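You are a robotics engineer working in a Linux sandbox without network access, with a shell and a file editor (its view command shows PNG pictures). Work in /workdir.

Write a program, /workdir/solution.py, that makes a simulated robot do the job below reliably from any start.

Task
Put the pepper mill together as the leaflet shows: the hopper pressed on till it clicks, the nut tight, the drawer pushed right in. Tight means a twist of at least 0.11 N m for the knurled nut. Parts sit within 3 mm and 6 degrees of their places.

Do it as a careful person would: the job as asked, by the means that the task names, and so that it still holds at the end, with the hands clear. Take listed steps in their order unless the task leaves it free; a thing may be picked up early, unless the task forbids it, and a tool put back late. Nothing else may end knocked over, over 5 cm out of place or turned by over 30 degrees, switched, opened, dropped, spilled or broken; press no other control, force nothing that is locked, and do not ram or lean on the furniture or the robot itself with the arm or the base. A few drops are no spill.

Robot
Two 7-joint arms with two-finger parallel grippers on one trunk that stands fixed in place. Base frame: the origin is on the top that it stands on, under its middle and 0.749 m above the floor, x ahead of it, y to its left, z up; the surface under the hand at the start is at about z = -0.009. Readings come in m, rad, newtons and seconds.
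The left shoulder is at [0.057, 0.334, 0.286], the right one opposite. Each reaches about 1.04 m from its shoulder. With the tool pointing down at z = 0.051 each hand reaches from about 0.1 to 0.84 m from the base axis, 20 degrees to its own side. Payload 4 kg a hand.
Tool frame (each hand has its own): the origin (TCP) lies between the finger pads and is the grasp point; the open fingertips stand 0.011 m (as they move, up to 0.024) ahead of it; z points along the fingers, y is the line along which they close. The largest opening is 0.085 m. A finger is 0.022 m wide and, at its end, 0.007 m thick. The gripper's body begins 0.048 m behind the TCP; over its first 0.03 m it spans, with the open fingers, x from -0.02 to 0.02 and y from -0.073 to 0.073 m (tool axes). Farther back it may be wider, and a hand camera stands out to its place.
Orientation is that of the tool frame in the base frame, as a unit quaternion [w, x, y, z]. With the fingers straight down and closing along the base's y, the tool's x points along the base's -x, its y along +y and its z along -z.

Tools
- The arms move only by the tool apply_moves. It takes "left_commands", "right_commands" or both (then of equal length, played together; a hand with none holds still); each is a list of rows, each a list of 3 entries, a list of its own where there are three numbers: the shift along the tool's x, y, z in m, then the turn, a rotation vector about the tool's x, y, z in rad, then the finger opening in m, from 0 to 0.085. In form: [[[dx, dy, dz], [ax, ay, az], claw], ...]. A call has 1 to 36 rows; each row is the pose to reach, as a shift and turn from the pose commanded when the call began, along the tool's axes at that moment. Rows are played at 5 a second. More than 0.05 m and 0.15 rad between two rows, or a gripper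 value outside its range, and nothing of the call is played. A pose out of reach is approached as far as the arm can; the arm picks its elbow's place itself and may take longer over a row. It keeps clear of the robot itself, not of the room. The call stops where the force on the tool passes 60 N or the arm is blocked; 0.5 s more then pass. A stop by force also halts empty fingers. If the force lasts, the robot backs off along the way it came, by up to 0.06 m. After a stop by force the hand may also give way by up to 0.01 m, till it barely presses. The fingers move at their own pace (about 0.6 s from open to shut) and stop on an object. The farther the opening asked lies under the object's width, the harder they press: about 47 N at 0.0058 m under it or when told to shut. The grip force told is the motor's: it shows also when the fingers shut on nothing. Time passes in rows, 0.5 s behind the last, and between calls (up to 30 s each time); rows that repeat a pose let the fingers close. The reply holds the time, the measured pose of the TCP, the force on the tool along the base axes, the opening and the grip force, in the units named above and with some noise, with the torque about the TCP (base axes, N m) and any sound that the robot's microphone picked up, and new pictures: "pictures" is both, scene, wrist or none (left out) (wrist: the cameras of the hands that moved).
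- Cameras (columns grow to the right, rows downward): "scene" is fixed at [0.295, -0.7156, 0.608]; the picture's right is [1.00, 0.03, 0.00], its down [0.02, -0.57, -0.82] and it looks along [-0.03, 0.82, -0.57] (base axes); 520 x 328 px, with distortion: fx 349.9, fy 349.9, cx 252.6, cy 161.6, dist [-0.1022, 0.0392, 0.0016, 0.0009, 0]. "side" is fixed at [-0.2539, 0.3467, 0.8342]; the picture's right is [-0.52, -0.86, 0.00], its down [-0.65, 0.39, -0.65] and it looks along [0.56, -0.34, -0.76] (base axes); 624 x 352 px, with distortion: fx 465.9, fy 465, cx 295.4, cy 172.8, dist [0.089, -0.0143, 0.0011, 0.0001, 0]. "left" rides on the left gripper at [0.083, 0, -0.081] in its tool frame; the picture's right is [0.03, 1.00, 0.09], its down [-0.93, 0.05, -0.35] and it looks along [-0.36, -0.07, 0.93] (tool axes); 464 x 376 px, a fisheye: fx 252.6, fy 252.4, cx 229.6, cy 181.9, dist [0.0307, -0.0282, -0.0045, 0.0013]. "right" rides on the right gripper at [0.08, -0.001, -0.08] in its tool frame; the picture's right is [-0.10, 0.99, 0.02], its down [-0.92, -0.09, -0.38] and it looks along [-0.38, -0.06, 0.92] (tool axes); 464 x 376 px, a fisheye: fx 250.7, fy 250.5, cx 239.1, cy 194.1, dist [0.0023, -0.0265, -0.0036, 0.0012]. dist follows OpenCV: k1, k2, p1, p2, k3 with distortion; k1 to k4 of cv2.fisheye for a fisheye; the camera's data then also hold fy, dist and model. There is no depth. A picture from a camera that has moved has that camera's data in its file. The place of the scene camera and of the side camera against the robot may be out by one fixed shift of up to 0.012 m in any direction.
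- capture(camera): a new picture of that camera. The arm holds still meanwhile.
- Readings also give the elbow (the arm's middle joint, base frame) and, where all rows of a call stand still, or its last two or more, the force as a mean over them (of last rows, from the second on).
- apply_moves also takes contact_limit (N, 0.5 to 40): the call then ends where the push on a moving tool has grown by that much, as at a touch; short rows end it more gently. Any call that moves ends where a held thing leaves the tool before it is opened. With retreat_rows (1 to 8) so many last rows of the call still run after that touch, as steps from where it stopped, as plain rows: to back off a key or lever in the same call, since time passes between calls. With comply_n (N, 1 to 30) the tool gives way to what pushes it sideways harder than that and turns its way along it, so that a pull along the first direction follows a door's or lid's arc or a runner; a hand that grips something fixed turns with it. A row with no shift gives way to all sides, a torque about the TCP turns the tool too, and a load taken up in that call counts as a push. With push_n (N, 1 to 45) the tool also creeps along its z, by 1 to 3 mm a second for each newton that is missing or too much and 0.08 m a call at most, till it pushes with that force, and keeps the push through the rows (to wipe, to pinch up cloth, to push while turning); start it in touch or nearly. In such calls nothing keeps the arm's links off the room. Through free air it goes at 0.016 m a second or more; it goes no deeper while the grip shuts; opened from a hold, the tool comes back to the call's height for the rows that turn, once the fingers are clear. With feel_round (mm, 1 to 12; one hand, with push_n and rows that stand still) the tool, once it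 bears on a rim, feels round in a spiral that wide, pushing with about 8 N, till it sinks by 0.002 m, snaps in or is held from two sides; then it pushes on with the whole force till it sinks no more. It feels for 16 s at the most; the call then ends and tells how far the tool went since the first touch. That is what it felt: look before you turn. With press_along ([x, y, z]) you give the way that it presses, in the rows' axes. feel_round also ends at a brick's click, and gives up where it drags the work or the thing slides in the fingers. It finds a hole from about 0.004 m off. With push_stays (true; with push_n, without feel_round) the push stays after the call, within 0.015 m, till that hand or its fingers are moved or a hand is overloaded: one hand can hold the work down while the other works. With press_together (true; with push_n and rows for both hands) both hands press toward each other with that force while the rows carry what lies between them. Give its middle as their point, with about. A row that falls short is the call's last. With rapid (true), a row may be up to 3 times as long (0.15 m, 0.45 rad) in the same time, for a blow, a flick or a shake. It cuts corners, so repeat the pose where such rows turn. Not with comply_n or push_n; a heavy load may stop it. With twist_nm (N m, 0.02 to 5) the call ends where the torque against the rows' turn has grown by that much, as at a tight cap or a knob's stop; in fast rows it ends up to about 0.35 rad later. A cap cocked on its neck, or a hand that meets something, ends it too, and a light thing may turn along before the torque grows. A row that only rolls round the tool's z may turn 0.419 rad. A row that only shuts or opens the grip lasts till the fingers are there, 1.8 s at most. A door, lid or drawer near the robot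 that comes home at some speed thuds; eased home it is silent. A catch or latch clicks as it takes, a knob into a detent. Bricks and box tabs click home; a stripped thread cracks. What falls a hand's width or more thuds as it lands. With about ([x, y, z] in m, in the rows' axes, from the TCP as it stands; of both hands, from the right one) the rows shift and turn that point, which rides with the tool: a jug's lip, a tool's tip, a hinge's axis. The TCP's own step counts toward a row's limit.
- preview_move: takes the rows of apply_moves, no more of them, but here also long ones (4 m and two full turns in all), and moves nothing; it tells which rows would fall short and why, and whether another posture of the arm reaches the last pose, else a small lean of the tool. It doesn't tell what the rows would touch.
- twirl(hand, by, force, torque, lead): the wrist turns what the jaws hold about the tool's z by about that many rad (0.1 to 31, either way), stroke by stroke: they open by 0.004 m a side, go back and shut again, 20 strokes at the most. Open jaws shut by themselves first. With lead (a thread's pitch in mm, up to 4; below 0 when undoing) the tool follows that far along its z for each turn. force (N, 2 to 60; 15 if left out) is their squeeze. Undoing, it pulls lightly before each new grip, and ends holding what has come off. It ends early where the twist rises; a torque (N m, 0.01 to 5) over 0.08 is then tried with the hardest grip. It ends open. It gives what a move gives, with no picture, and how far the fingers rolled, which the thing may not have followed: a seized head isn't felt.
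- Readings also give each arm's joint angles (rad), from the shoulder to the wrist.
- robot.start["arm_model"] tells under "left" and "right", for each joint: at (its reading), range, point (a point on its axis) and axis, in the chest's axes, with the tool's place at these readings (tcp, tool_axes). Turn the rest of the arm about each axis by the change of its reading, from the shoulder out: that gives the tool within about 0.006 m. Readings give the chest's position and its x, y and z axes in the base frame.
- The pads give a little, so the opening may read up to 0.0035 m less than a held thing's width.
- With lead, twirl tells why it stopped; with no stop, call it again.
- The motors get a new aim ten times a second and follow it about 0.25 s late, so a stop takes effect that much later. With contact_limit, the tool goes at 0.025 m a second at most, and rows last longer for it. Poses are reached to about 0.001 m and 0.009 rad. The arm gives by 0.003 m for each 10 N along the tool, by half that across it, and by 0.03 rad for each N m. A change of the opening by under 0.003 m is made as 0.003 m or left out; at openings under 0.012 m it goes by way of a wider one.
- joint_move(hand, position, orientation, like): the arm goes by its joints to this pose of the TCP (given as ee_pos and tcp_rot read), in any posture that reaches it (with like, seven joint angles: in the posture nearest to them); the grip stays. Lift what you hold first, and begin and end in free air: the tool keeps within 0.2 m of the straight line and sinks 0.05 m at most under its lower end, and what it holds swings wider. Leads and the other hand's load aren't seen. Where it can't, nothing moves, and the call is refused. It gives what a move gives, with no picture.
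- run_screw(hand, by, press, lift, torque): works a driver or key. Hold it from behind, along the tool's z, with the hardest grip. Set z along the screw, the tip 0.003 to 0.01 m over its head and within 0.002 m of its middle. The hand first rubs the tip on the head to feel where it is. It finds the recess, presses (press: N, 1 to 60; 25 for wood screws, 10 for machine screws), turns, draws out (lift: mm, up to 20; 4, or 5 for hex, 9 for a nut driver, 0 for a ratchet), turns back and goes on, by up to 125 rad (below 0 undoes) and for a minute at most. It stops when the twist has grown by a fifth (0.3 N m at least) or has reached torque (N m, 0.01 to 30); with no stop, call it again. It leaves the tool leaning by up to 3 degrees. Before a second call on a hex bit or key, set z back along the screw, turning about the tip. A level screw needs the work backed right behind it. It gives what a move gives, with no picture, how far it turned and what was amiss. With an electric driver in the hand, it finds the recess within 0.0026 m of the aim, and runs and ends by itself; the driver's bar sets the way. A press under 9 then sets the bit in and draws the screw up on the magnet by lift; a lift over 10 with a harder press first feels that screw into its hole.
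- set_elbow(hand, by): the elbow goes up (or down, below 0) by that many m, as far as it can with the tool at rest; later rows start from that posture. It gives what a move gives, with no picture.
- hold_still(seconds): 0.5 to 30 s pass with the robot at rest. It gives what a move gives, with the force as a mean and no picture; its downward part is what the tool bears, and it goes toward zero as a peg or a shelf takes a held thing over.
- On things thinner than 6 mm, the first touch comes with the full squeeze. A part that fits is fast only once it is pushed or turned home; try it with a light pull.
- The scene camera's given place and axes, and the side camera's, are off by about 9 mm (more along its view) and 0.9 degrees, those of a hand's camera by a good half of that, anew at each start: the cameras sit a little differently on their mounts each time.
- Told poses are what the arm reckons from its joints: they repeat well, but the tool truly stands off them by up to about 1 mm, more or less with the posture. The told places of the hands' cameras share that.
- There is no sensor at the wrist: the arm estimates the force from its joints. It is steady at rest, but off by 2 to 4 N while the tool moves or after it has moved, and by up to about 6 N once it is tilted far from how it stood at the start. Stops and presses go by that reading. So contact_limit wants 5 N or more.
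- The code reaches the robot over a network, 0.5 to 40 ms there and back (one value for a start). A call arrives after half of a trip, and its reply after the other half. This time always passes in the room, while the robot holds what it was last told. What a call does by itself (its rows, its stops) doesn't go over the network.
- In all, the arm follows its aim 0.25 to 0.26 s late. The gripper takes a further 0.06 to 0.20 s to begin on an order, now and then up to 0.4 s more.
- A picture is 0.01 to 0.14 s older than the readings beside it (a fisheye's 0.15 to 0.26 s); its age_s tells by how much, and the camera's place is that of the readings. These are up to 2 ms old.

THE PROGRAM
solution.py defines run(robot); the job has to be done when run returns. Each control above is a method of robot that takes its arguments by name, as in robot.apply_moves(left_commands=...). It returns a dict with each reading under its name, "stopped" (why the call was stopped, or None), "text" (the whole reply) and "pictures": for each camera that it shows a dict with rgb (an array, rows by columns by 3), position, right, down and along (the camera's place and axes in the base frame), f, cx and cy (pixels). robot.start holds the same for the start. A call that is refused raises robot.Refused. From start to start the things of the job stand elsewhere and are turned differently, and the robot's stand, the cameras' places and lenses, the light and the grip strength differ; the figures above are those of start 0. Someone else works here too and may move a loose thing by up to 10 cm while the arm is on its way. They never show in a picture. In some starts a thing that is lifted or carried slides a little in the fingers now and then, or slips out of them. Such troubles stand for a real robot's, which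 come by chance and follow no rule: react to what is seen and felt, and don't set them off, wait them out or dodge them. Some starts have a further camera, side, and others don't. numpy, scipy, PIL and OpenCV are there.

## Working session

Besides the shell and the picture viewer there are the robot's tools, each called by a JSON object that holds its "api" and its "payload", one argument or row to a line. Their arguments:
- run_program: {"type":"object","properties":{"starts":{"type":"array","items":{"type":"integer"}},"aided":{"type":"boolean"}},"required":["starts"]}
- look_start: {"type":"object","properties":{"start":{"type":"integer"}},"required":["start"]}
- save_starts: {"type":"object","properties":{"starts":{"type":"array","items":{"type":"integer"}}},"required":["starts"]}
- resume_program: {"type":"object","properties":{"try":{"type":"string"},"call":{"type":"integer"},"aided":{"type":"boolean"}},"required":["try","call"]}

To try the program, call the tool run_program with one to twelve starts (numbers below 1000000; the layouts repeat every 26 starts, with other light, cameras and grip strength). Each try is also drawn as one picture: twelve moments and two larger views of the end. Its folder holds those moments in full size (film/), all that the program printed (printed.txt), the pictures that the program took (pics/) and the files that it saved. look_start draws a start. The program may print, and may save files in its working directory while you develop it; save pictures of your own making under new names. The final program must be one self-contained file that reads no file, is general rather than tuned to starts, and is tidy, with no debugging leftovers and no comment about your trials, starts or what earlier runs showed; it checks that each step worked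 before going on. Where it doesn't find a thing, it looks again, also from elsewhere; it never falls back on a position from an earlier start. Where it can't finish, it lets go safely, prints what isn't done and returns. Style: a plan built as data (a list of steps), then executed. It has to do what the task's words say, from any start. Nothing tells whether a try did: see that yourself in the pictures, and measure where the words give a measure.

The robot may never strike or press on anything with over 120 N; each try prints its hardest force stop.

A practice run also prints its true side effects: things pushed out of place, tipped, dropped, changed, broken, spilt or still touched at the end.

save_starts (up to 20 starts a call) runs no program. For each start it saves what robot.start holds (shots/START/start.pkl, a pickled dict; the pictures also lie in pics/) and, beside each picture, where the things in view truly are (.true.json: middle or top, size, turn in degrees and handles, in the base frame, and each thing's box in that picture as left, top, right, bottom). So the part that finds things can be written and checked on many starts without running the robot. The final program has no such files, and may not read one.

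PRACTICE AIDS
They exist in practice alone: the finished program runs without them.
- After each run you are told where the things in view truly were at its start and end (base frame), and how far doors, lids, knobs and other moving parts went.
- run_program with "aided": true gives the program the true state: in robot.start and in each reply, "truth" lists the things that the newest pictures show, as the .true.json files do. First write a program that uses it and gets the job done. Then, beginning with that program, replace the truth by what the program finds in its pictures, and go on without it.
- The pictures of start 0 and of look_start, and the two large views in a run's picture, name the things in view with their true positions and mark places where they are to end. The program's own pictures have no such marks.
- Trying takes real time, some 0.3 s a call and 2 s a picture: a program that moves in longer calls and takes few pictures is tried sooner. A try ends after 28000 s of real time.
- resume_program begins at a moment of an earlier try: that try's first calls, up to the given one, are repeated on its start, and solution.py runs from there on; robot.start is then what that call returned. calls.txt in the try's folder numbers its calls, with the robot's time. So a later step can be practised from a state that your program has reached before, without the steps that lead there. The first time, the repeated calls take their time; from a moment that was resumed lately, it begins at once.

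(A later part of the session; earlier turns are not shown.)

```bash
cd /workdir/dev/src && cat 10_geometry.py 20_arm.py 40_shapes.py
```

```text
"""Puts a pepper mill together with two arms, by sight and by touch.

The hand cameras survey the table, the parts are measured by fitting edge models to the
pictures, and the steps of PLAN (at the end of the file) are carried out and checked one by one.
Lengths are in m, angles in rad, and a pose is a 4 x 4 matrix in the base frame.
"""
import contextlib
import copy
import functools
import itertools
import operator
from dataclasses import dataclass, replace

import cv2
import numpy as np
from scipy import linalg, ndimage, spatial
from scipy.spatial.transform import Rotation

UP = np.array([0.0, 0.0, 1.0])
FIRST, SECOND = operator.itemgetter(0), operator.itemgetter(1)


class Setback(Exception):
    """A step did not work out; it may be tried again."""


class Refusal(Setback):
    """The robot would not carry out a call."""


# ---------------------------------------------------------------------------- geometry

def wrap(angle):
    return (angle + np.pi) % (2 * np.pi) - np.pi


def length(v):
    return np.linalg.norm(v, axis=-1)


def unit(v):
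    return v / (length(v)[..., None] + 1e-12)


def level(angle):
    """The horizontal unit vector with this bearing."""
    return np.stack([np.cos(angle), np.sin(angle), np.zeros_like(angle, float)], -1)


def bearing(v):
    return np.arctan2(v[..., 1], v[..., 0])


def middle_of(points):
    return (points.min(0) + points.max(0)) / 2


def around(count):
    return np.arange(count) * 2 * np.pi / count


def rotation(vector):
    vector = np.array(vector, float)
    return Rotation.from_rotvec(vector.reshape(-1, 3)).as_matrix().reshape(vector.shape + (3,))


def about(axis, angle):
    """Rotations about a coordinate axis (0, 1, 2)."""
    return rotation(np.multiply.outer(angle, np.eye(3)[axis]))


def pose(position=(0, 0, 0), axes=np.eye(3)):
    position, axes = np.asarray(position, float), np.asarray(axes)
    out = np.zeros(np.broadcast_shapes(position.shape[:-1], axes.shape[:-2]) + (4, 4))
    out[..., :3, :3], out[..., :3, 3], out[..., 3, 3] = axes, position, 1
    return out


def place_of(frame):
    return frame[..., :3, 3]


def yaw_of(frame):
    return bearing(frame[..., :3, 0])


def tilt_of(frame):
    return np.arccos(np.clip(frame[..., 2, 2], -1, 1))


def carry(frame, points):
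    """Points (n, 3) given in a frame, or in each of many frames, in the frame's parent."""
    return np.asarray(points) @ np.swapaxes(frame[..., :3, :3], -1, -2) + frame[..., None, :3, 3]


def shifted(frame, shift):
    return pose(place_of(frame) + shift, frame[..., :3, :3])


def spun(frame, angle):
    """The frame turned about its own z axis."""
    return frame @ pose(axes=about(2, angle))


def step_between(start, end):
    """Shift and rotation vector that lead from one pose to another, in the first one's axes."""
    change = np.linalg.inv(start) @ end
    return place_of(change), Rotation.from_matrix(change[..., :3, :3]).as_rotvec()


def straight(start, end, stride=0.04):
    """Poses along the straight way from start (left out) to end."""
    shift, turn = step_between(start, end)
    count = int(max(1, np.ceil(length(shift) / stride), np.ceil(length(turn) / 0.13)))
    share = np.arange(1, count + 1)[:, None] / count
    return start @ pose(share * shift, rotation(share * turn))


@dataclass
class Solid:
    """A box about a frame's origin whose upright edges are rounded, if need be to a cylinder."""
    frame: np.ndarray
    half: tuple
    rounding: float = 0.0

    def moved(self, frame, scale=1.0):
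        return Solid(frame @ pose(place_of(self.frame) * scale, self.frame[:3, :3]),
                     np.multiply(self.half, scale), self.rounding * scale)

    def distance(self, points):
        local = np.abs((points - place_of(self.frame)) @ self.frame[:3, :3]) - self.half
        x, y, z = local[..., 0] + self.rounding, local[..., 1] + self.rounding, local[..., 2]
        side = np.hypot(x.clip(0), y.clip(0)) + np.maximum(x, y).clip(None, 0) - self.rounding
        return np.hypot(side.clip(0), z.clip(0)) + np.maximum(side, z).clip(None, 0)


def rod(start, end, radius):
    start, end = np.asarray(start, float), np.asarray(end, float)
    axes = Rotation.align_vectors([end - start], [UP])[0].as_matrix()
    return Solid(pose((start + end) / 2, axes), (radius, radius, length(end - start) / 2), radius)


def clearance(solids, centres, radii):
    """The least gap between balls (..., n, 3) and any of the solids, up to 0.05 m."""
    points = centres.reshape(-1, 3)
    gaps, squares = np.ones(len(points)), (points * points).sum(1)
    for solid in solids:
        middle, reach = place_of(solid.frame), length(solid.half) + np.max(radii) + 0.05
        near = np.nonzero(squares - points @ (2 * middle) < reach ** 2 - middle @ middle)[0]
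        if len(near):
            gaps[near] = np.minimum(gaps[near], solid.distance(points[near]))
    return (gaps.reshape(centres.shape[:-1]) - radii).min(-1).clip(None, 0.05)

# ---------------------------------------------------------------------------- the arms

UPPER_ARM, FOREARM, WRIST_TO_TCP = 0.4208, 0.3143, 0.3095
WIDE_OPEN = 0.085
CAMERA = (0.082, 0, -0.08)
PARKED = np.array([0.0, 0.0, 0.0, 0.9, 0.0, 1.2, 0.0])
TRUNK = [rod((0, 0, -0.02), (0, 0, 0.06), 0.053),
         Solid(pose((-0.026, 0, 0.09)), (0.095, 0.032, 0.032), 0.005),
         rod((-0.01, 0, 0.1), (-0.23, 0, 1.0), 0.02)]


def fingertips(opening):
    """How far the fingertips stand ahead of the TCP: the fingers swing on links."""
    link = 0.0571
    return 0.0238 - link * (1 - np.sqrt(1 - (opening / 2 / link - 0.106) ** 2))


def hand_balls(opening):
    """Balls (x, y, z, radius) in the tool frame that cover the hand, its camera and the wrist."""
    tip, half = fingertips(opening), opening / 2
    side = [(x, half + 0.005, tip - back, 0.007) for x in (-0.005, 0.005)
            for back in (0.006, 0.018, 0.03)]
    side += [(0, half + 0.012, tip - 0.046, 0.016), (0, 0.033 + half * 0.55, tip - 0.068, 0.02),
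             (0, 0.044 + half * 0.25, -0.078, 0.021), (0, 0.012, -0.087, 0.036),
             (0.056, 0.024, -0.165, 0.028)]
    middle = [(0, 0, -0.115, 0.042), (0, 0, -0.145, 0.043), (0, 0, -0.18, 0.046),
              (0, 0, -0.22, 0.048), (0, 0, -0.26, 0.052), (0, 0, -0.31, 0.06),
              (0.087, 0, -0.092, 0.022), (0.055, 0, -0.1, 0.014), (-0.044, 0, -0.105, 0.027)]
    return np.array(side + [(x, -y, z, r) for x, y, z, r in side] + middle)


def hand_axes(heading, lean=0.0, toward=0.0):
    """Fingers down and the camera on the heading's side; then the fingers lean toward a bearing."""
    tip = -np.asarray(lean)[..., None] * level(np.asarray(toward) + np.pi / 2)
    return rotation(tip) @ about(2, heading) @ np.diag([1.0, -1.0, -1.0])


class Arm:
    """One arm: its readings, its elbow-up kinematics and its moves.

    Postures are seven angles counted about +z and +y of the upright arm; `signs` turns them into
    the robot's own joint angles.
    """

    def __init__(self, rig, name):
        self.rig, self.name = rig, name
        self.side = 1 if name == "left" else -1
        self.signs = np.array([-self.side, 1, self.side, 1, self.side, 1, self.side])
        foot = rig.model[name]["point"][0]
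        self.shoulder = np.array([foot[0], foot[1], 0.0]) + rig.readings["chest position"]
        self.claw = min(self.width, WIDE_OPEN)
        self.load = np.zeros((0, 4))

    def reading(self, what):
        return np.array(self.rig.readings[f"{self.name}_{what}"])

    @property
    def tool(self):
        axes = Rotation.from_quat(np.roll(self.reading("tcp_rot"), -1)).as_matrix()
        return pose(self.reading("ee_pos"), axes)

    @property
    def width(self):
        return float(self.reading("width"))

    @property
    def posture(self):
        return self.reading("joint angles") * self.signs

    def solve(self, tools):
        """Postures for tool poses, and how far each stays from its joints' ends (below 0: out)."""
        wrist = place_of(tools) - WRIST_TO_TCP * tools[..., :3, 2] - self.shoulder
        fold = (length(wrist) ** 2 - UPPER_ARM ** 2 - FOREARM ** 2) / (2 * UPPER_ARM * FOREARM)
        elbow = np.arccos(np.clip(fold, np.cos(2.5), np.cos(0.3)))
        swing = bearing(wrist)
        lift = (np.arctan2(length(wrist[..., :2]), wrist[..., 2])
                - np.arctan2(FOREARM * np.sin(elbow), UPPER_ARM + FOREARM * np.cos(elbow)))
        rest = about(1, -lift - elbow) @ about(2, -swing) @ tools[..., :3, :3] @ about(2, np.pi)
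        twist = wrap(2 * bearing(rest[..., 2])) / 2
        rest = about(2, -twist) @ rest
        bend = np.arctan2(rest[..., 0, 2], rest[..., 2, 2])
        roll = np.arctan2(rest[..., 1, 0], rest[..., 1, 1])
        margin = np.min([(fold - np.cos(2.5)) * 2, (np.cos(0.3) - fold) * 2, 2.0 - np.abs(bend),
                         2.95 - np.abs(roll), 2.9 - np.abs(swing)], 0)
        return np.stack([swing, lift, 0 * lift, elbow, twist, bend, roll], -1), margin

    def links(self, postures):
        """The elbow, the wrist and the tool's pose in these postures."""
        axes, joints = np.eye(3), [self.shoulder]
        for pair, reach in enumerate((UPPER_ARM, FOREARM, WRIST_TO_TCP)):
            axes = axes @ about(2, postures[..., 2 * pair]) @ about(1, postures[..., 2 * pair + 1])
            joints.append(joints[-1] + reach * axes[..., 2])
        return joints[1], joints[2], pose(joints[3], axes @ about(2, postures[..., 6] + np.pi))

    def column(self):
        foot = self.shoulder * (1, 1, 0)
        return [rod(foot - 0.02 * UP, self.shoulder + 0.05 * UP, 0.048),
                Solid(pose(foot), (0.052, 0.052, 0.01)),
                rod(self.shoulder - 0.06 * UP, self.shoulder + 0.06 * UP, 0.068)]

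    def solids(self, tool=None, radius=0.06):
        """The arm above its column, as it stands or with the tool in another pose."""
        elbow = self.reading("elbow") if tool is None else self.links(self.solve(tool)[0])[0]
        palm, wrist = carry(self.tool if tool is None else tool, [-0.05 * UP, -WRIST_TO_TCP * UP])
        return [rod(self.shoulder, elbow, radius), rod(elbow, wrist, radius), rod(wrist, palm, 0.06)]

    def balls(self, tools, opening):
        """Centres and radii of balls that cover the hand, its load and the arm in each pose."""
        balls = np.vstack([hand_balls(opening), self.load])
        elbow, wrist, _ = self.links(self.solve(tools)[0])
        upper_arm = np.linspace(elbow, self.shoulder, 5, axis=-2)[..., 1:3, :]
        forearm = np.linspace(elbow, wrist, 5, endpoint=False, axis=-2)
        return (np.concatenate([carry(tools, balls[:, :3]), upper_arm, forearm], -2),
                np.r_[balls[:, 3], [0.055] * 7])

    def room(self, tools, solids, opening=None):
        return clearance(solids, *self.balls(tools, self.width if opening is None else opening))

    def rows(self, shifts, turns, **options):
        rows = [[list(map(float, s)), list(map(float, t)), float(self.claw)]
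                for s, t in zip(shifts, turns)]
        return self.rig.call("apply_moves", **{self.name + "_commands": rows}, **options)

    def follow(self, tools, **options):
        """Plays a run of poses; tells whether something stopped it."""
        for first in range(0, len(tools), 22):
            if self.rows(*step_between(self.tool, tools[first:first + 22]), **options)["stopped"]:
                return True
            if not self.is_at(tools[first:first + 22][-1], 0.008, 0.018):
                return first + 22 < len(tools)
        return False

    def is_at(self, tool, within, within_turn):
        shift, turn = step_between(self.tool, tool)
        return length(shift) < within and length(turn) < within_turn

    def line(self, tool, stride=0.04, **options):
        """Goes straight to a pose. Empty fingers that spring back stop a call too; it is then repeated."""
        stopped = self.follow(straight(self.tool, tool, stride), **options)
        if "left the tool" in str(self.rig.reply["stopped"]) and not len(self.load):
            return self.follow(straight(self.tool, tool, stride), **options)
        return stopped

    def nudge(self, shift, stride=0.04, **options):
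        return self.line(shifted(self.tool, shift), stride, **options)

    def creep(self, tool, stride=0.002, limit=7):
        """Goes slowly toward a pose; tells whether it touched something on the way."""
        return self.line(tool, stride, contact_limit=limit)

    def home_in(self, tool, back=UP):
        """Comes up to a pose in shorter and shorter steps, each of which takes out the last one's error."""
        for gap in (0.008, 0.004, 0.002, 0.0):
            if self.creep(shifted(tool, gap * back), 0.005, 9):
                raise Setback(f"the {self.name} hand touched something too early")

    def rest(self, count=1, **options):
        return self.rows(np.zeros((count, 3)), np.zeros((count, 3)), **options)

    def fingers(self, opening):
        self.claw = float(np.clip(opening, 0, WIDE_OPEN))
        self.rest()

    def swing_path(self, start, end):
        """Tool poses along the even sweep of the joints between two postures."""
        for count in range(1, 200):
            tools = self.links(np.linspace(start, end, count + 1))[2]
            shift, turn = step_between(tools[:-1], tools[1:])
            if length(shift).max() < 0.04 and length(turn).max() < 0.13:
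                break
        return tools[1:]

    def route(self, goal, solids):
        """The lowest roomy way to a pose, in three legs: up, across and down."""
        start, best = self.tool, (-np.inf, None)
        for height, folded in itertools.chain(((h, False) for h in np.arange(0, 0.5, 0.04)),
                                              ((h, True) for h in (0.2, 0.3, 0.42))):
            ends = np.array([shifted(t, UP * max(0, height - t[2, 3])) for t in (start, goal)])
            postures, margins = self.solve(ends)
            ends = np.where(margins[:, None, None] < 0, self.links(postures)[2], ends)
            stops = list(postures)
            if folded:
                stops[1:1] = [np.array([q[0], 0, 0, 1.5, 0, 1.6, q[6]]) for q in postures]
            across = np.concatenate([self.swing_path(a, b) for a, b in zip(stops, stops[1:])])
            across[-1] = ends[1]
            legs = straight(start, ends[0], 0.03), across, straight(ends[1], goal, 0.03)
            gaps = [self.room(leg, solids).min() for leg in legs]
            given = self.room(np.array([start, goal]), solids).clip(None, 0.01) - 0.002
            score = min(gaps[1] - 0.025, 0) + min(gaps[0] - given[0], 0) + min(gaps[2] - given[1], 0)
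            if score > best[0] + 0.002:
                best = score, legs
            if score == 0:
                break
        return best[1]

    def sag(self, posture):
        return length(self.links(posture)[0] - self.reading("elbow"))

    def straighten(self, tool, solids):
        """In free air: brings the arm to its elbow-up posture for this pose if it has strayed."""
        posture = self.solve(tool)[0]
        stray = np.abs(posture - self.posture)
        if self.sag(posture) < 0.08 and stray[2] < 0.5 and stray[4:].max() < 1.2 and self.is_at(tool, 0.015, 0.05):
            return
        if self.sag(posture) > 0.13 or stray.max() > 1: note("  stray", self.name, round(self.sag(posture), 3), stray)  # DEBUG
        raised = shifted(tool, np.outer(np.arange(0, 0.1, 0.02), UP))
        roomy = (self.room(raised, solids) > 0.04) & (self.solve(raised)[1] > 0)
        if roomy.argmax():
            tool = raised[roomy.argmax()]
            self.line(tool)
        quaternion = np.roll(Rotation.from_matrix(tool[:3, :3]).as_quat(), 1)
        for lift in (0.0, 0.08, 0.16):
            with contextlib.suppress(Refusal):
                self.rig.call("joint_move", hand=self.name, position=(place_of(tool) + lift * UP).tolist(),
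                              orientation=quaternion.tolist(), like=(posture * self.signs).tolist())
                return
            with contextlib.suppress(Refusal):
                self.rig.call("set_elbow", hand=self.name, by=0.1)
            note("  refused", self.name, round(self.sag(posture), 3), posture - self.posture)  # DEBUG
        if not self.is_at(tool, 0.03, 0.1):
            raise Setback(f"the {self.name} arm found no way")

    def travel(self, goal, solids):
        """Goes to a pose through free air."""
        rise, across, _ = self.route(goal, solids)
        if not self.is_at(rise[-1], 0.002, 0.02) and self.follow(rise):
            raise Setback(f"the {self.name} hand was stopped on its way up")
        swing = np.ptp(self.solve(across)[0][:, 0])
        for stretch in np.array_split(across, min(len(across), int(max(len(across) / 14, swing / 0.7)) + 1)):
            self.follow(np.concatenate([straight(self.tool, stretch[0]), stretch[1:]]))
            if self.rig.reply["stopped"]:
                raise Setback(f"the {self.name} hand was stopped: {self.rig.reply['stopped']}")
            self.straighten(stretch[-1], solids)
        if self.line(goal, 0.03) or not self.is_at(goal, 0.006, 0.04):
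            raise Setback(f"the {self.name} hand did not get to its place")

    def park(self, solids):
        if np.abs(self.solve(self.tool)[0] - PARKED)[:4].max() > 0.2 or self.sag(PARKED) > 0.15:
            posture = PARKED.copy()
            posture[6] = np.clip(self.solve(self.tool)[0][6], -2, 2)
            self.travel(self.links(posture)[2], solids)


class Rig:
    """The robot, its newest readings and its two arms."""

    def __init__(self, robot):
        self.robot, self.reply, self.model = robot, robot.start, robot.start["arm_model"]
        self.readings = dict(robot.start)
        self.arms = [Arm(self, "left"), Arm(self, "right")]
        self.heard = ""

    def call(self, control, **arguments):
        try:
            self.reply = getattr(self.robot, control)(**arguments)
        except self.robot.Refused as refusal:
            CALLS[0] += 1  # DEBUG
            raise Refusal(f"{control} was refused: {refusal}") from refusal
        self.readings.update(self.reply)
        self.heard += str(self.reply.get("heard", ""))
        logged(self, control)  # DEBUG
        for arm in self.arms:
            if len(arm.load) and arm.width < arm.claw + 0.002:
                arm.load = arm.load[:0]
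                raise Setback(f"the part slipped out of the {arm.name} hand")
        return self.reply

    def other(self, arm):
        return self.arms[arm is self.arms[0]]

    def fixed_solids(self):
        return TRUNK + self.arms[0].column() + self.arms[1].column()



# ---------------------------------------------------------------------------- edge models

MM = 0.001


class Shape:
    """Solids, points of their sharp edges (each with the edge's direction) and rings of points
    on their round faces (each with its normal)."""

    def __init__(self, solids=(), edges=(), rings=()):
        self.solids = list(solids)
        self.edges, self.rings = np.reshape(edges, (-1, 2, 3)), np.reshape(rings, (-1, 60, 2, 3))

    def __add__(self, other):
        return Shape(self.solids + other.solids, np.vstack([self.edges, other.edges]),
                     np.vstack([self.rings, other.rings]))

    def moved(self, frame):
        axes, shift = frame[:3, :3], np.array([place_of(frame), np.zeros(3)])
        return Shape([solid.moved(frame) for solid in self.solids],
                     self.edges @ axes.T + shift, self.rings @ axes.T + shift)

    def at(self, x=0, z=0, axes=np.eye(3)):
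        return self.moved(pose((x * MM, 0, z * MM), axes))

    @property
    def points(self):
        return np.vstack([self.edges[:, 0], self.rings[:, ::10, 0].reshape(-1, 3)])

    def outline(self, eye):
        """The points that show as edges from this eye, their directions, and which are sharp."""
        facing = ((eye - self.rings[:, :, 0]) * self.rings[:, :, 1]).sum(-1) > 0
        joined = length(self.rings - np.roll(self.rings, 1, 0))[..., 0] < 0.004
        rim = (facing != np.roll(facing, 1, 1)) | (facing != np.roll(facing, 1, 0)) & joined
        marks = np.vstack([self.edges, self.rings[rim]])
        shown = np.nonzero(in_sight(marks[:, 0], eye, self.solids))[0]
        return marks[shown, 0], marks[shown, 1], shown < len(self.edges)


def in_sight(points, eye, solids, reach=0.12):
    ray = points[:, None] + unit(eye - points)[:, None] * np.geomspace(MM, reach, 30)[:, None]
    return clearance(solids, ray, 0) > -0.0004


def box(xs, width, zs):
    """A box, in mm; with no depth or no height, a rectangle drawn on another shape."""
    low, high = np.array([xs, (-width / 2, width / 2), zs]).T * MM
    size, edges = high - low, []
    for axis in np.nonzero(size)[0]:
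        count = int(size[axis] / 0.004) + 1
        shares = [(0, 1) if extent else (0,) for extent in size]
        shares[axis] = (np.arange(count) + 0.5) / count
        edges += [(low + size * share, np.eye(3)[axis]) for share in itertools.product(*shares)]
    return Shape([Solid(pose(low + size / 2), size / 2)] if size.all() else [], edges)


def circle(radius, z):
    turn = around(int(14 + 1.2 * radius))
    return Shape(edges=np.stack([(radius * level(turn) + z * UP) * MM, level(turn + np.pi / 2)], 1))


def turned(*profile):
    """The round faces of a turned part; its profile is given as (radius, z) in mm, going up."""
    solids, rings, outward = [], [], level(around(60))
    for (r0, z0), (r1, z1) in zip(profile, profile[1:]):
        solids.append(rod(z0 * MM * UP, z1 * MM * UP, min(r0, r1) * MM))
        count = int(np.hypot(r1 - r0, z1 - z0) / 3) + 1
        for share in (np.arange(count) + 0.5) / count:
            points = (r0 + share * (r1 - r0)) * outward + (z0 + share * (z1 - z0)) * UP
            rings.append(np.stack([points * MM, unit((z1 - z0) * outward + (r0 - r1) * UP)], 1))
    return Shape(solids, rings=rings)


def drum(radius, z0, z1):
    return turned((radius, z0), (radius, z1)) + circle(radius, z0) + circle(radius, z1)


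def dome(radius, z0, z1):
    arc = np.linspace(0, 1.2, 6)
    return turned(*zip(radius * np.cos(arc), z0 + (z1 - z0) * np.sin(arc)))
```

```bash
cd /workdir/dev/src && cat 45_parts.py; cat ../debug.py
```

```text
# ---------------------------------------------------------------------------- the parts

def disc(x, z, *radii):
    return np.vstack([radius * level(around(6 + 2 * radius)) + (x, 0, z) for radius in radii]) * MM


def border(xs, width, z, *insets):
    return np.vstack([box((xs[0] + d, xs[1] - d), width - 2 * d, (z, z)).points for d in insets])


@dataclass
class Grip:
    """A way to hold a part, in mm: the width held, and where the fingertips are on the part."""
    width: float
    z: float
    x: float = 0.0
    headings: tuple = tuple(around(24))
    copies: int = 1  # how often the grip repeats round the part
    spare: float = 16.0  # how much wider the fingers open
    slack: float = 3.0  # how far the width that is met with may differ
    y: float = 0.0
    slant: float = 0.0  # how far the faces that are held are turned about y from upright

    def holds(self, size, lean):
        """The tool's poses in the part's frame; the hand leans about its closing line."""
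        headings = np.array(self.headings)
        tips = (np.array([self.x, self.y, self.z]) * MM * size + 0.011 * abs(np.sin(lean)) * UP
                + np.clip(0.03 * lean, -0.008, 0.008) * level(headings))
        holds = pose(tips, about(1, self.slant) @ hand_axes(headings, lean, headings))
        holds = holds @ pose(-fingertips(self.width * MM * size) * UP)
        return np.concatenate([spun(pose(), turn) @ holds for turn in around(self.copies)])


@dataclass(eq=False)
class Kind:
    """A part at its usual size, in mm: z is 0 at its foot, and x points to its front or its knob."""
    name: str
    shape: Shape
    patches: list  # (level points, a tone, whether it shows there)
    sides: int = 0  # how often its patches repeat in a turn; 0 if they are round
    guesses: int = 1  # how many turns of it only its edges tell apart
    grips: tuple = ()  # the first is the one to mount it with
    entry: float = 0.0  # its foot's height in the mill where it first has to fit,
    seat: float = 0.0  # where it is home,
    leeway: float = 2.8  # and how far above that it cannot have got stuck

    def __post_init__(self):
        self.part, self.within, self.forms = self, pose(), [self]

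    def add_form(self, form, within):
        """Notes another way in which the part may be found, and the part's pose within that form."""
        form.part, form.within = self, within
        self.forms.append(form)

    def may_lie(self, tilt, waist, *grips, spin=0, slope=0, marks=Shape(), **changes):
        """Adds the form that the part takes when it has fallen over by `tilt` degrees.

        That form's x points to the part's top, and its origin lies under the part's point `waist`.
        """
        axes = Rotation.from_euler("zyx", (spin, tilt, slope), degrees=True).as_matrix()
        points = self.shape.points @ axes.T
        within = pose(-np.r_[axes[:2] @ (waist[0], 0, waist[1]) * MM, points[:, 2].min()], axes)
        points = points + place_of(within)
        centre, rays = middle_of(points), level(around(48))
        sides = spatial.ConvexHull((points - centre)[:, :2]).equations
        rim = rays / (rays[:, :2] @ sides[:, :2].T / -sides[:, 2]).max(1)[:, None]
        tone = self.patches[0][1]
        patches = [(centre + np.vstack([0.4 * rim, 0.8 * rim]), tone, True),
                   (centre + rim + 0.013 * rays, tone, False)]
        patches += [(centre + 0.4 * rim, other, shows) for _, other, shows in self.patches if other != tone]
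        self.add_form(Kind(self.name, (self.shape + marks).moved(within), grips=grips,
                           **{"patches": patches, **changes}), within)
        return self.forms[-1]


FORE_AND_AFT, SIDEWAYS = (0, np.pi), (np.pi / 2, -np.pi / 2)
MILL = Kind(
    "mill",
    box((-46.2, 46.2), 92.4, (0, 10.3)) + box((-39, 39), 78, (10.3, 72.7))
    + box((-45, 45), 90, (72.7, 80)),
    [(border((-45, 45), 90, 80, 3, 8), WARM, True),
     (border((-45, 45), 90, 80, -6, -25), WARM, False)],
    sides=4)
CASE = Kind(
    "case", MILL.shape + circle(20.3, 79.7) + circle(17.5, 79.7),
    MILL.patches + [(disc(0, 80, 25), WARM, True), (disc(0, 80, 32), WARM, True),
                    (disc(0, 80, 18), WARM, False)],
    sides=4, grips=[Grip(32, 72, 29, SIDEWAYS, copies=4)])
BLOCK = Kind(
    "spindle block", box((-29.5, 29.5), 59, (0, 19.7)),
    [(border((-29, 29), 58, 20, 3, 8), WARM, True), (border((-29, 29), 58, 20, -6), WARM, False),
     ((35 * level(around(4) + np.pi / 4) + 20 * UP) * MM, WARM, True)],
    sides=4)
STAND = Kind(
    "spindle in its block", BLOCK.shape + turned((4.9, 42), (4.9, 77))
    + Shape([rod(0.077 * UP, 0.1 * UP, 0.0035)]), BLOCK.patches, sides=4, grips=[Grip(10, 60.8, spare=28)])
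SPINDLE = Kind(
    "spindle",
    drum(3.6, 0, 14) + turned((11.5, 15), (11.5, 18), (5.5, 37)) + drum(4.9, 37, 75)
    + box((-3.5, 3.5), 7, (75, 84)) + drum(3, 84, 95),
    [(disc(0, 20, 8), GREY, True)],
    grips=[Grip(10, 56)], entry=72, seat=49, leeway=7)
RING = Kind(
    "burr ring", drum(16.1, 0, 19.7) + circle(13.4, 19.7) + circle(13.4, 0),
    [(disc(0, 12, 4, 9, 13), GREY, True), (disc(0, 12, 26), GREY, False)],
    grips=[Grip(32.5, 11.5)], entry=80, seat=70, leeway=4)
HOPPER = Kind(
    "hopper", drum(28.4, 20, 33.2) + circle(25.4, 33.2) + circle(9.4, 33.2) + drum(21.7, 0, 10.5)
    + turned((21.7, 10.5), (28.4, 20)),
    [(disc(0, 28, 8, 20, 25), WARM, True), (disc(0, 28, 35), WARM, False)],
    grips=[Grip(56.5, 11)], entry=112, seat=80, leeway=6)
LID = Kind(
    "lid", drum(28.5, 0, 6) + circle(6.8, 11) + circle(5.8, 0),
    [(disc(0, 6, 12, 19, 25), BLACK, True), (disc(0, 6, 34), BLACK, False)],
    grips=[Grip(57, 0)], entry=134, seat=113, leeway=6)
CRANK = Kind(
    "crank", drum(10.3, 0, 8.3) + box((-3.8, 3.8), 7.6, (8.3, 8.3)) + box((10, 49), 10.6, (0, 3.7))
    + (turned((8.7, 8), (11.2, 23.5)) + dome(11.2, 23.5, 33.5)).at(56.6),
    [(disc(56.6, 20, 3, 7), WARM, True), (disc(56.6, 20, 18), WARM, False),
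     (disc(0, 6, 4, 10), BUSY, True), (border((14, 40), 10, 6, 0), BUSY, True),
     (border((-20, 80), 40, 6, 0), BUSY, False)],
    sides=1, grips=[Grip(20.5, 0.5, 0, FORE_AND_AFT), Grip(22, 13, 56.6)],
    entry=144, seat=124, leeway=3.3)
NUT = Kind(
    "nut", drum(10.9, 0, 11.7) + dome(10.4, 11.7, 18) + circle(3.3, 0),
    [(disc(0, 12, 3, 6, 10), BUSY, True), (disc(0, 12, 3, 7), WARM, False),
     (disc(0, 12, 3, 7), BLACK, False), (disc(0, 6, 25), BUSY, False),
     (disc(0, 12, 2), GLINTING, True)],
    grips=[Grip(21.5, 2.5)], entry=144, seat=139)
DRAWER_FRONT = box((33.7, 39), 62.2, (0, 35.7)) + drum(7.4, 48.3, 54.3).at(0, 18.3, about(1, np.pi / 2))
DRAWER = Kind(
    "drawer", box((-35, 33.7), 56.8, (0, 31)) + box((-31, 29.7), 48.8, (31, 31)) + DRAWER_FRONT,
    [(border((-35, 39), 57, 28, 3, 10, 18, 25), WARM, True), (disc(50, 20, 3), WARM, True),
     (border((-35, 41), 57, 28, -6), WARM, False)],
    sides=1, guesses=2, grips=[Grip(62.5, 12, 34, FORE_AND_AFT), Grip(57, 12, 0, FORE_AND_AFT),
                               Grip(4, 18, -33, SIDEWAYS)], seat=10)
ON_THE_TABLE = (LID, CASE, DRAWER, STAND, HOPPER, CRANK, RING, NUT)

SPINDLE.forms.clear()  # it cannot stand by itself
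SPINDLE.add_form(STAND, pose(4.8 * MM * UP))
SPINDLE.may_lie(97, (0, 58), Grip(10, 1, 0, FORE_AND_AFT), sides=1, patches=[
    (disc(-35, 11, 3, 6), GREY, True), (border((-55, 35), 8, 7, 0), BUSY, True),
    (border((-72, 52), 46, 7, 0), BUSY, False), (border((-72, 52), 46, 7, 0), GREY, False)])
RING.may_lie(90, (0, 10), Grip(32.5, 3, 8, FORE_AND_AFT, copies=2), Grip(20, 8, 0, SIDEWAYS), guesses=7)
HOPPER.may_lie(71, (0, 26), Grip(56.5, 14, 0, FORE_AND_AFT), Grip(33.5, 20, -7, SIDEWAYS, slant=-0.33),
               guesses=12)
HOPPER.may_lie(180, (0, 26), Grip(56.5, 1.5, 0, FORE_AND_AFT), Grip(43.5, 22), marks=circle(19.5, 0))
LID.may_lie(90, (0, 3), Grip(57, 18, 0, FORE_AND_AFT), Grip(7, 40, 0, SIDEWAYS), sides=2, guesses=2)
LID.may_lie(171.5, (0, 3), Grip(57, 1, 0, FORE_AND_AFT), Grip(57, 1), guesses=6)
NUT_ON_ITS_SIDE = NUT.may_lie(88, (0, 7), Grip(21.5, 1, 10, FORE_AND_AFT), Grip(18, 3, 2, SIDEWAYS))
NUT_UPSIDE_DOWN = NUT.may_lie(180, (0, 6), Grip(21.5, 1, 6, FORE_AND_AFT, copies=2), Grip(21.5, 4), patches=[
    (disc(0, 18, 1), GREY, True), (disc(0, 18, 8), BLACK, False), (disc(0, 18, 8), WARM, False),
    (disc(0, 6, 25), BUSY, False)])
DRAWER.may_lie(90, (36, 18), Grip(62.5, 58, 0, FORE_AND_AFT), Grip(35.7, 58, 0, SIDEWAYS),
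               spin=180, sides=2, guesses=2)
DRAWER.may_lie(176, (0, 16), Grip(57, 6, 0, FORE_AND_AFT), spin=180, sides=2, guesses=2)
for way in (1, -1):
    DRAWER.may_lie(90, (2, 16), Grip(74, 41, 3, FORE_AND_AFT, spare=10), Grip(31, 36, 0, SIDEWAYS),
                   spin=90 * way, sides=2, guesses=2)
    CRANK.may_lie(75, (56.6, 23.5), Grip(22, 1, 0, FORE_AND_AFT),
                  Grip(12, 1, -19, SIDEWAYS, spare=26, slack=10, y=-56 * way),
                  spin=90 * way, slope=-4 * way, sides=1,
                  patches=[(disc(-2, 11, 3, 7), WARM, True), (disc(-2, 11, 22), WARM, False),
                           (np.linspace((-21, -15 * way, 8), (-21, -62 * way, 8), 16) * MM, BUSY, True),
                           (np.linspace((-3, -22 * way, 8), (-3, -62 * way, 8), 16) * MM, BUSY, False)])


import pickle,traceback,time
np.set_printoptions(precision=2,suppress=True,linewidth=170,legacy='1.25')
LOG=[];CALLS=[0];KEPT=[];TRUTH={};BREAK={}
TN={CASE:'pepper mill case',DRAWER:'pepper drawer',BLOCK:'spindle block',HOPPER:'brass hopper',LID:'hopper lid',CRANK:'crank',RING:'burr ring',NUT:'knurled nut',SPINDLE:'grinder spindle',STAND:'spindle block'}
KEY={f:(k.name if f is k else f'{k.name}#{i}') for k in TN if k is not STAND for i,f in enumerate([k]+k.forms)};KN={v:k for k,v in KEY.items()}
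def note(*a): LOG.append(f"[{CALLS[0]}] "+' '.join(str(x) for x in a))
def keep(H,arm,picture,hidden):
    h=H.held
    KEPT.append(dict(call=CALLS[0],cam=arm.name,picture=dict(picture),hidden=hidden,tool=arm.tool,width=arm.width,gauge=H.scene.gauge.copy(),truth=dict(TRUTH),
        places={KEY[k]:f.copy() for k,f in H.scene.places.items()},mounted={k.name:f.copy() for k,f in H.scene.mounted.items()},held=h and (h.kind.name,h.tool.copy())))
    if h and TN[h.kind] in TRUTH:
        t=TRUTH[TN[h.kind]];P=h.kind.shape.points;c=carry(h.frame,[(P.min(0)+P.max(0))/2*H.scene.size])[0]
        note('  in hand',len(KEPT)-1,h.kind.name,(t['centre']-c)@arm.tool[:3,:3]*1000,'tilt',t['tilt'])
def check(H,k):
    if k not in TN:
        t=TRUTH.get(TN[k.part]);P=k.part.shape.points
        return t and note('  err',KEY[k],(carry(H.scene.pose_of(k),[middle_of(P)*H.scene.size])[0]-t['centre'])*1000,'tilt',t['tilt'],round(np.degrees(tilt_of(k.within))))
    if TN[k] not in TRUTH: return
    t=TRUTH[TN[k]];y=np.radians(t['yaw']);c=np.array(t['centre']);f=H.scene.places[k]
    if k is CRANK: c=c-(t['size'][0]-t['size'][1])/2*level(y)
    if k in(DRAWER,CASE): y-=np.pi/2
    if k is DRAWER: c=c-0.0095*level(y)
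    c[2]=t['foot_top_z'][0];note('  err',k.name,(f[:3,3]-c)*1000,round(np.degrees(wrap(yaw_of(f)-y)),1) if k.sides else '')
def logged(rig,control):
    CALLS[0]+=1;r=rig.reply
    for t in r.get('truth',[]): TRUTH[t['name']]=t
    odd=[k for k in r if 'reach' in k or 'short' in k]
    if odd or r.get('heard') or (r['stopped'] and 'as much as was asked' not in r['stopped']): note('  >',control,r['stopped'],odd,r.get('heard',''),*([a.tool[:3,3] for a in rig.arms if len(a.load)]),r['time'])
_run=run
STATES={}
_carry=carry_out
def carry_out(A,step):
    n=(PLAN+[FINISH]).index(step);sc=A.scene
    if not A.held:
        STATES[n]=dict(call=CALLS[0],gauge=sc.gauge.copy(),known=sc.known.copy(),boards=[(b.frame,b.half) for b in sc.boards],
            places={KEY[k]:f.copy() for k,f in sc.places.items()},lost={KEY[k]:f for k,f in sc.lost.items()},heard=A.rig.heard,mounted={k.name:f.copy() for k,f in sc.mounted.items()},worker=A.worker and A.worker.name,
            claws=[a.claw for a in A.rig.arms],readings={k:v for k,v in A.rig.readings.items() if k!='pictures'},
            extra={k:copy.deepcopy(v) for k,v in vars(A).items() if k not in('rig','scene','worker','held','barred')})
        if sc.clutter: STATES['clutter']=dict(sides=sc.clutter.sides,gaps=np.float16(sc.clutter.gaps))
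    return _carry(A,step)
def run(robot):
    t=time.process_time()
    try: _run(robot)
    except Exception:
        LOG.append(traceback.format_exc());print("CRASH",[l[:150] for l in traceback.format_exc().split("\n") if l.startswith("  File")][-2:])
    finally:
        note('cpu',time.process_time()-t);open('log.txt','w').write('\n'.join(LOG)+'\n');pickle.dump(KEPT,open('kept.pkl','wb'));pickle.dump(STATES,open('states.pkl','wb'))
```

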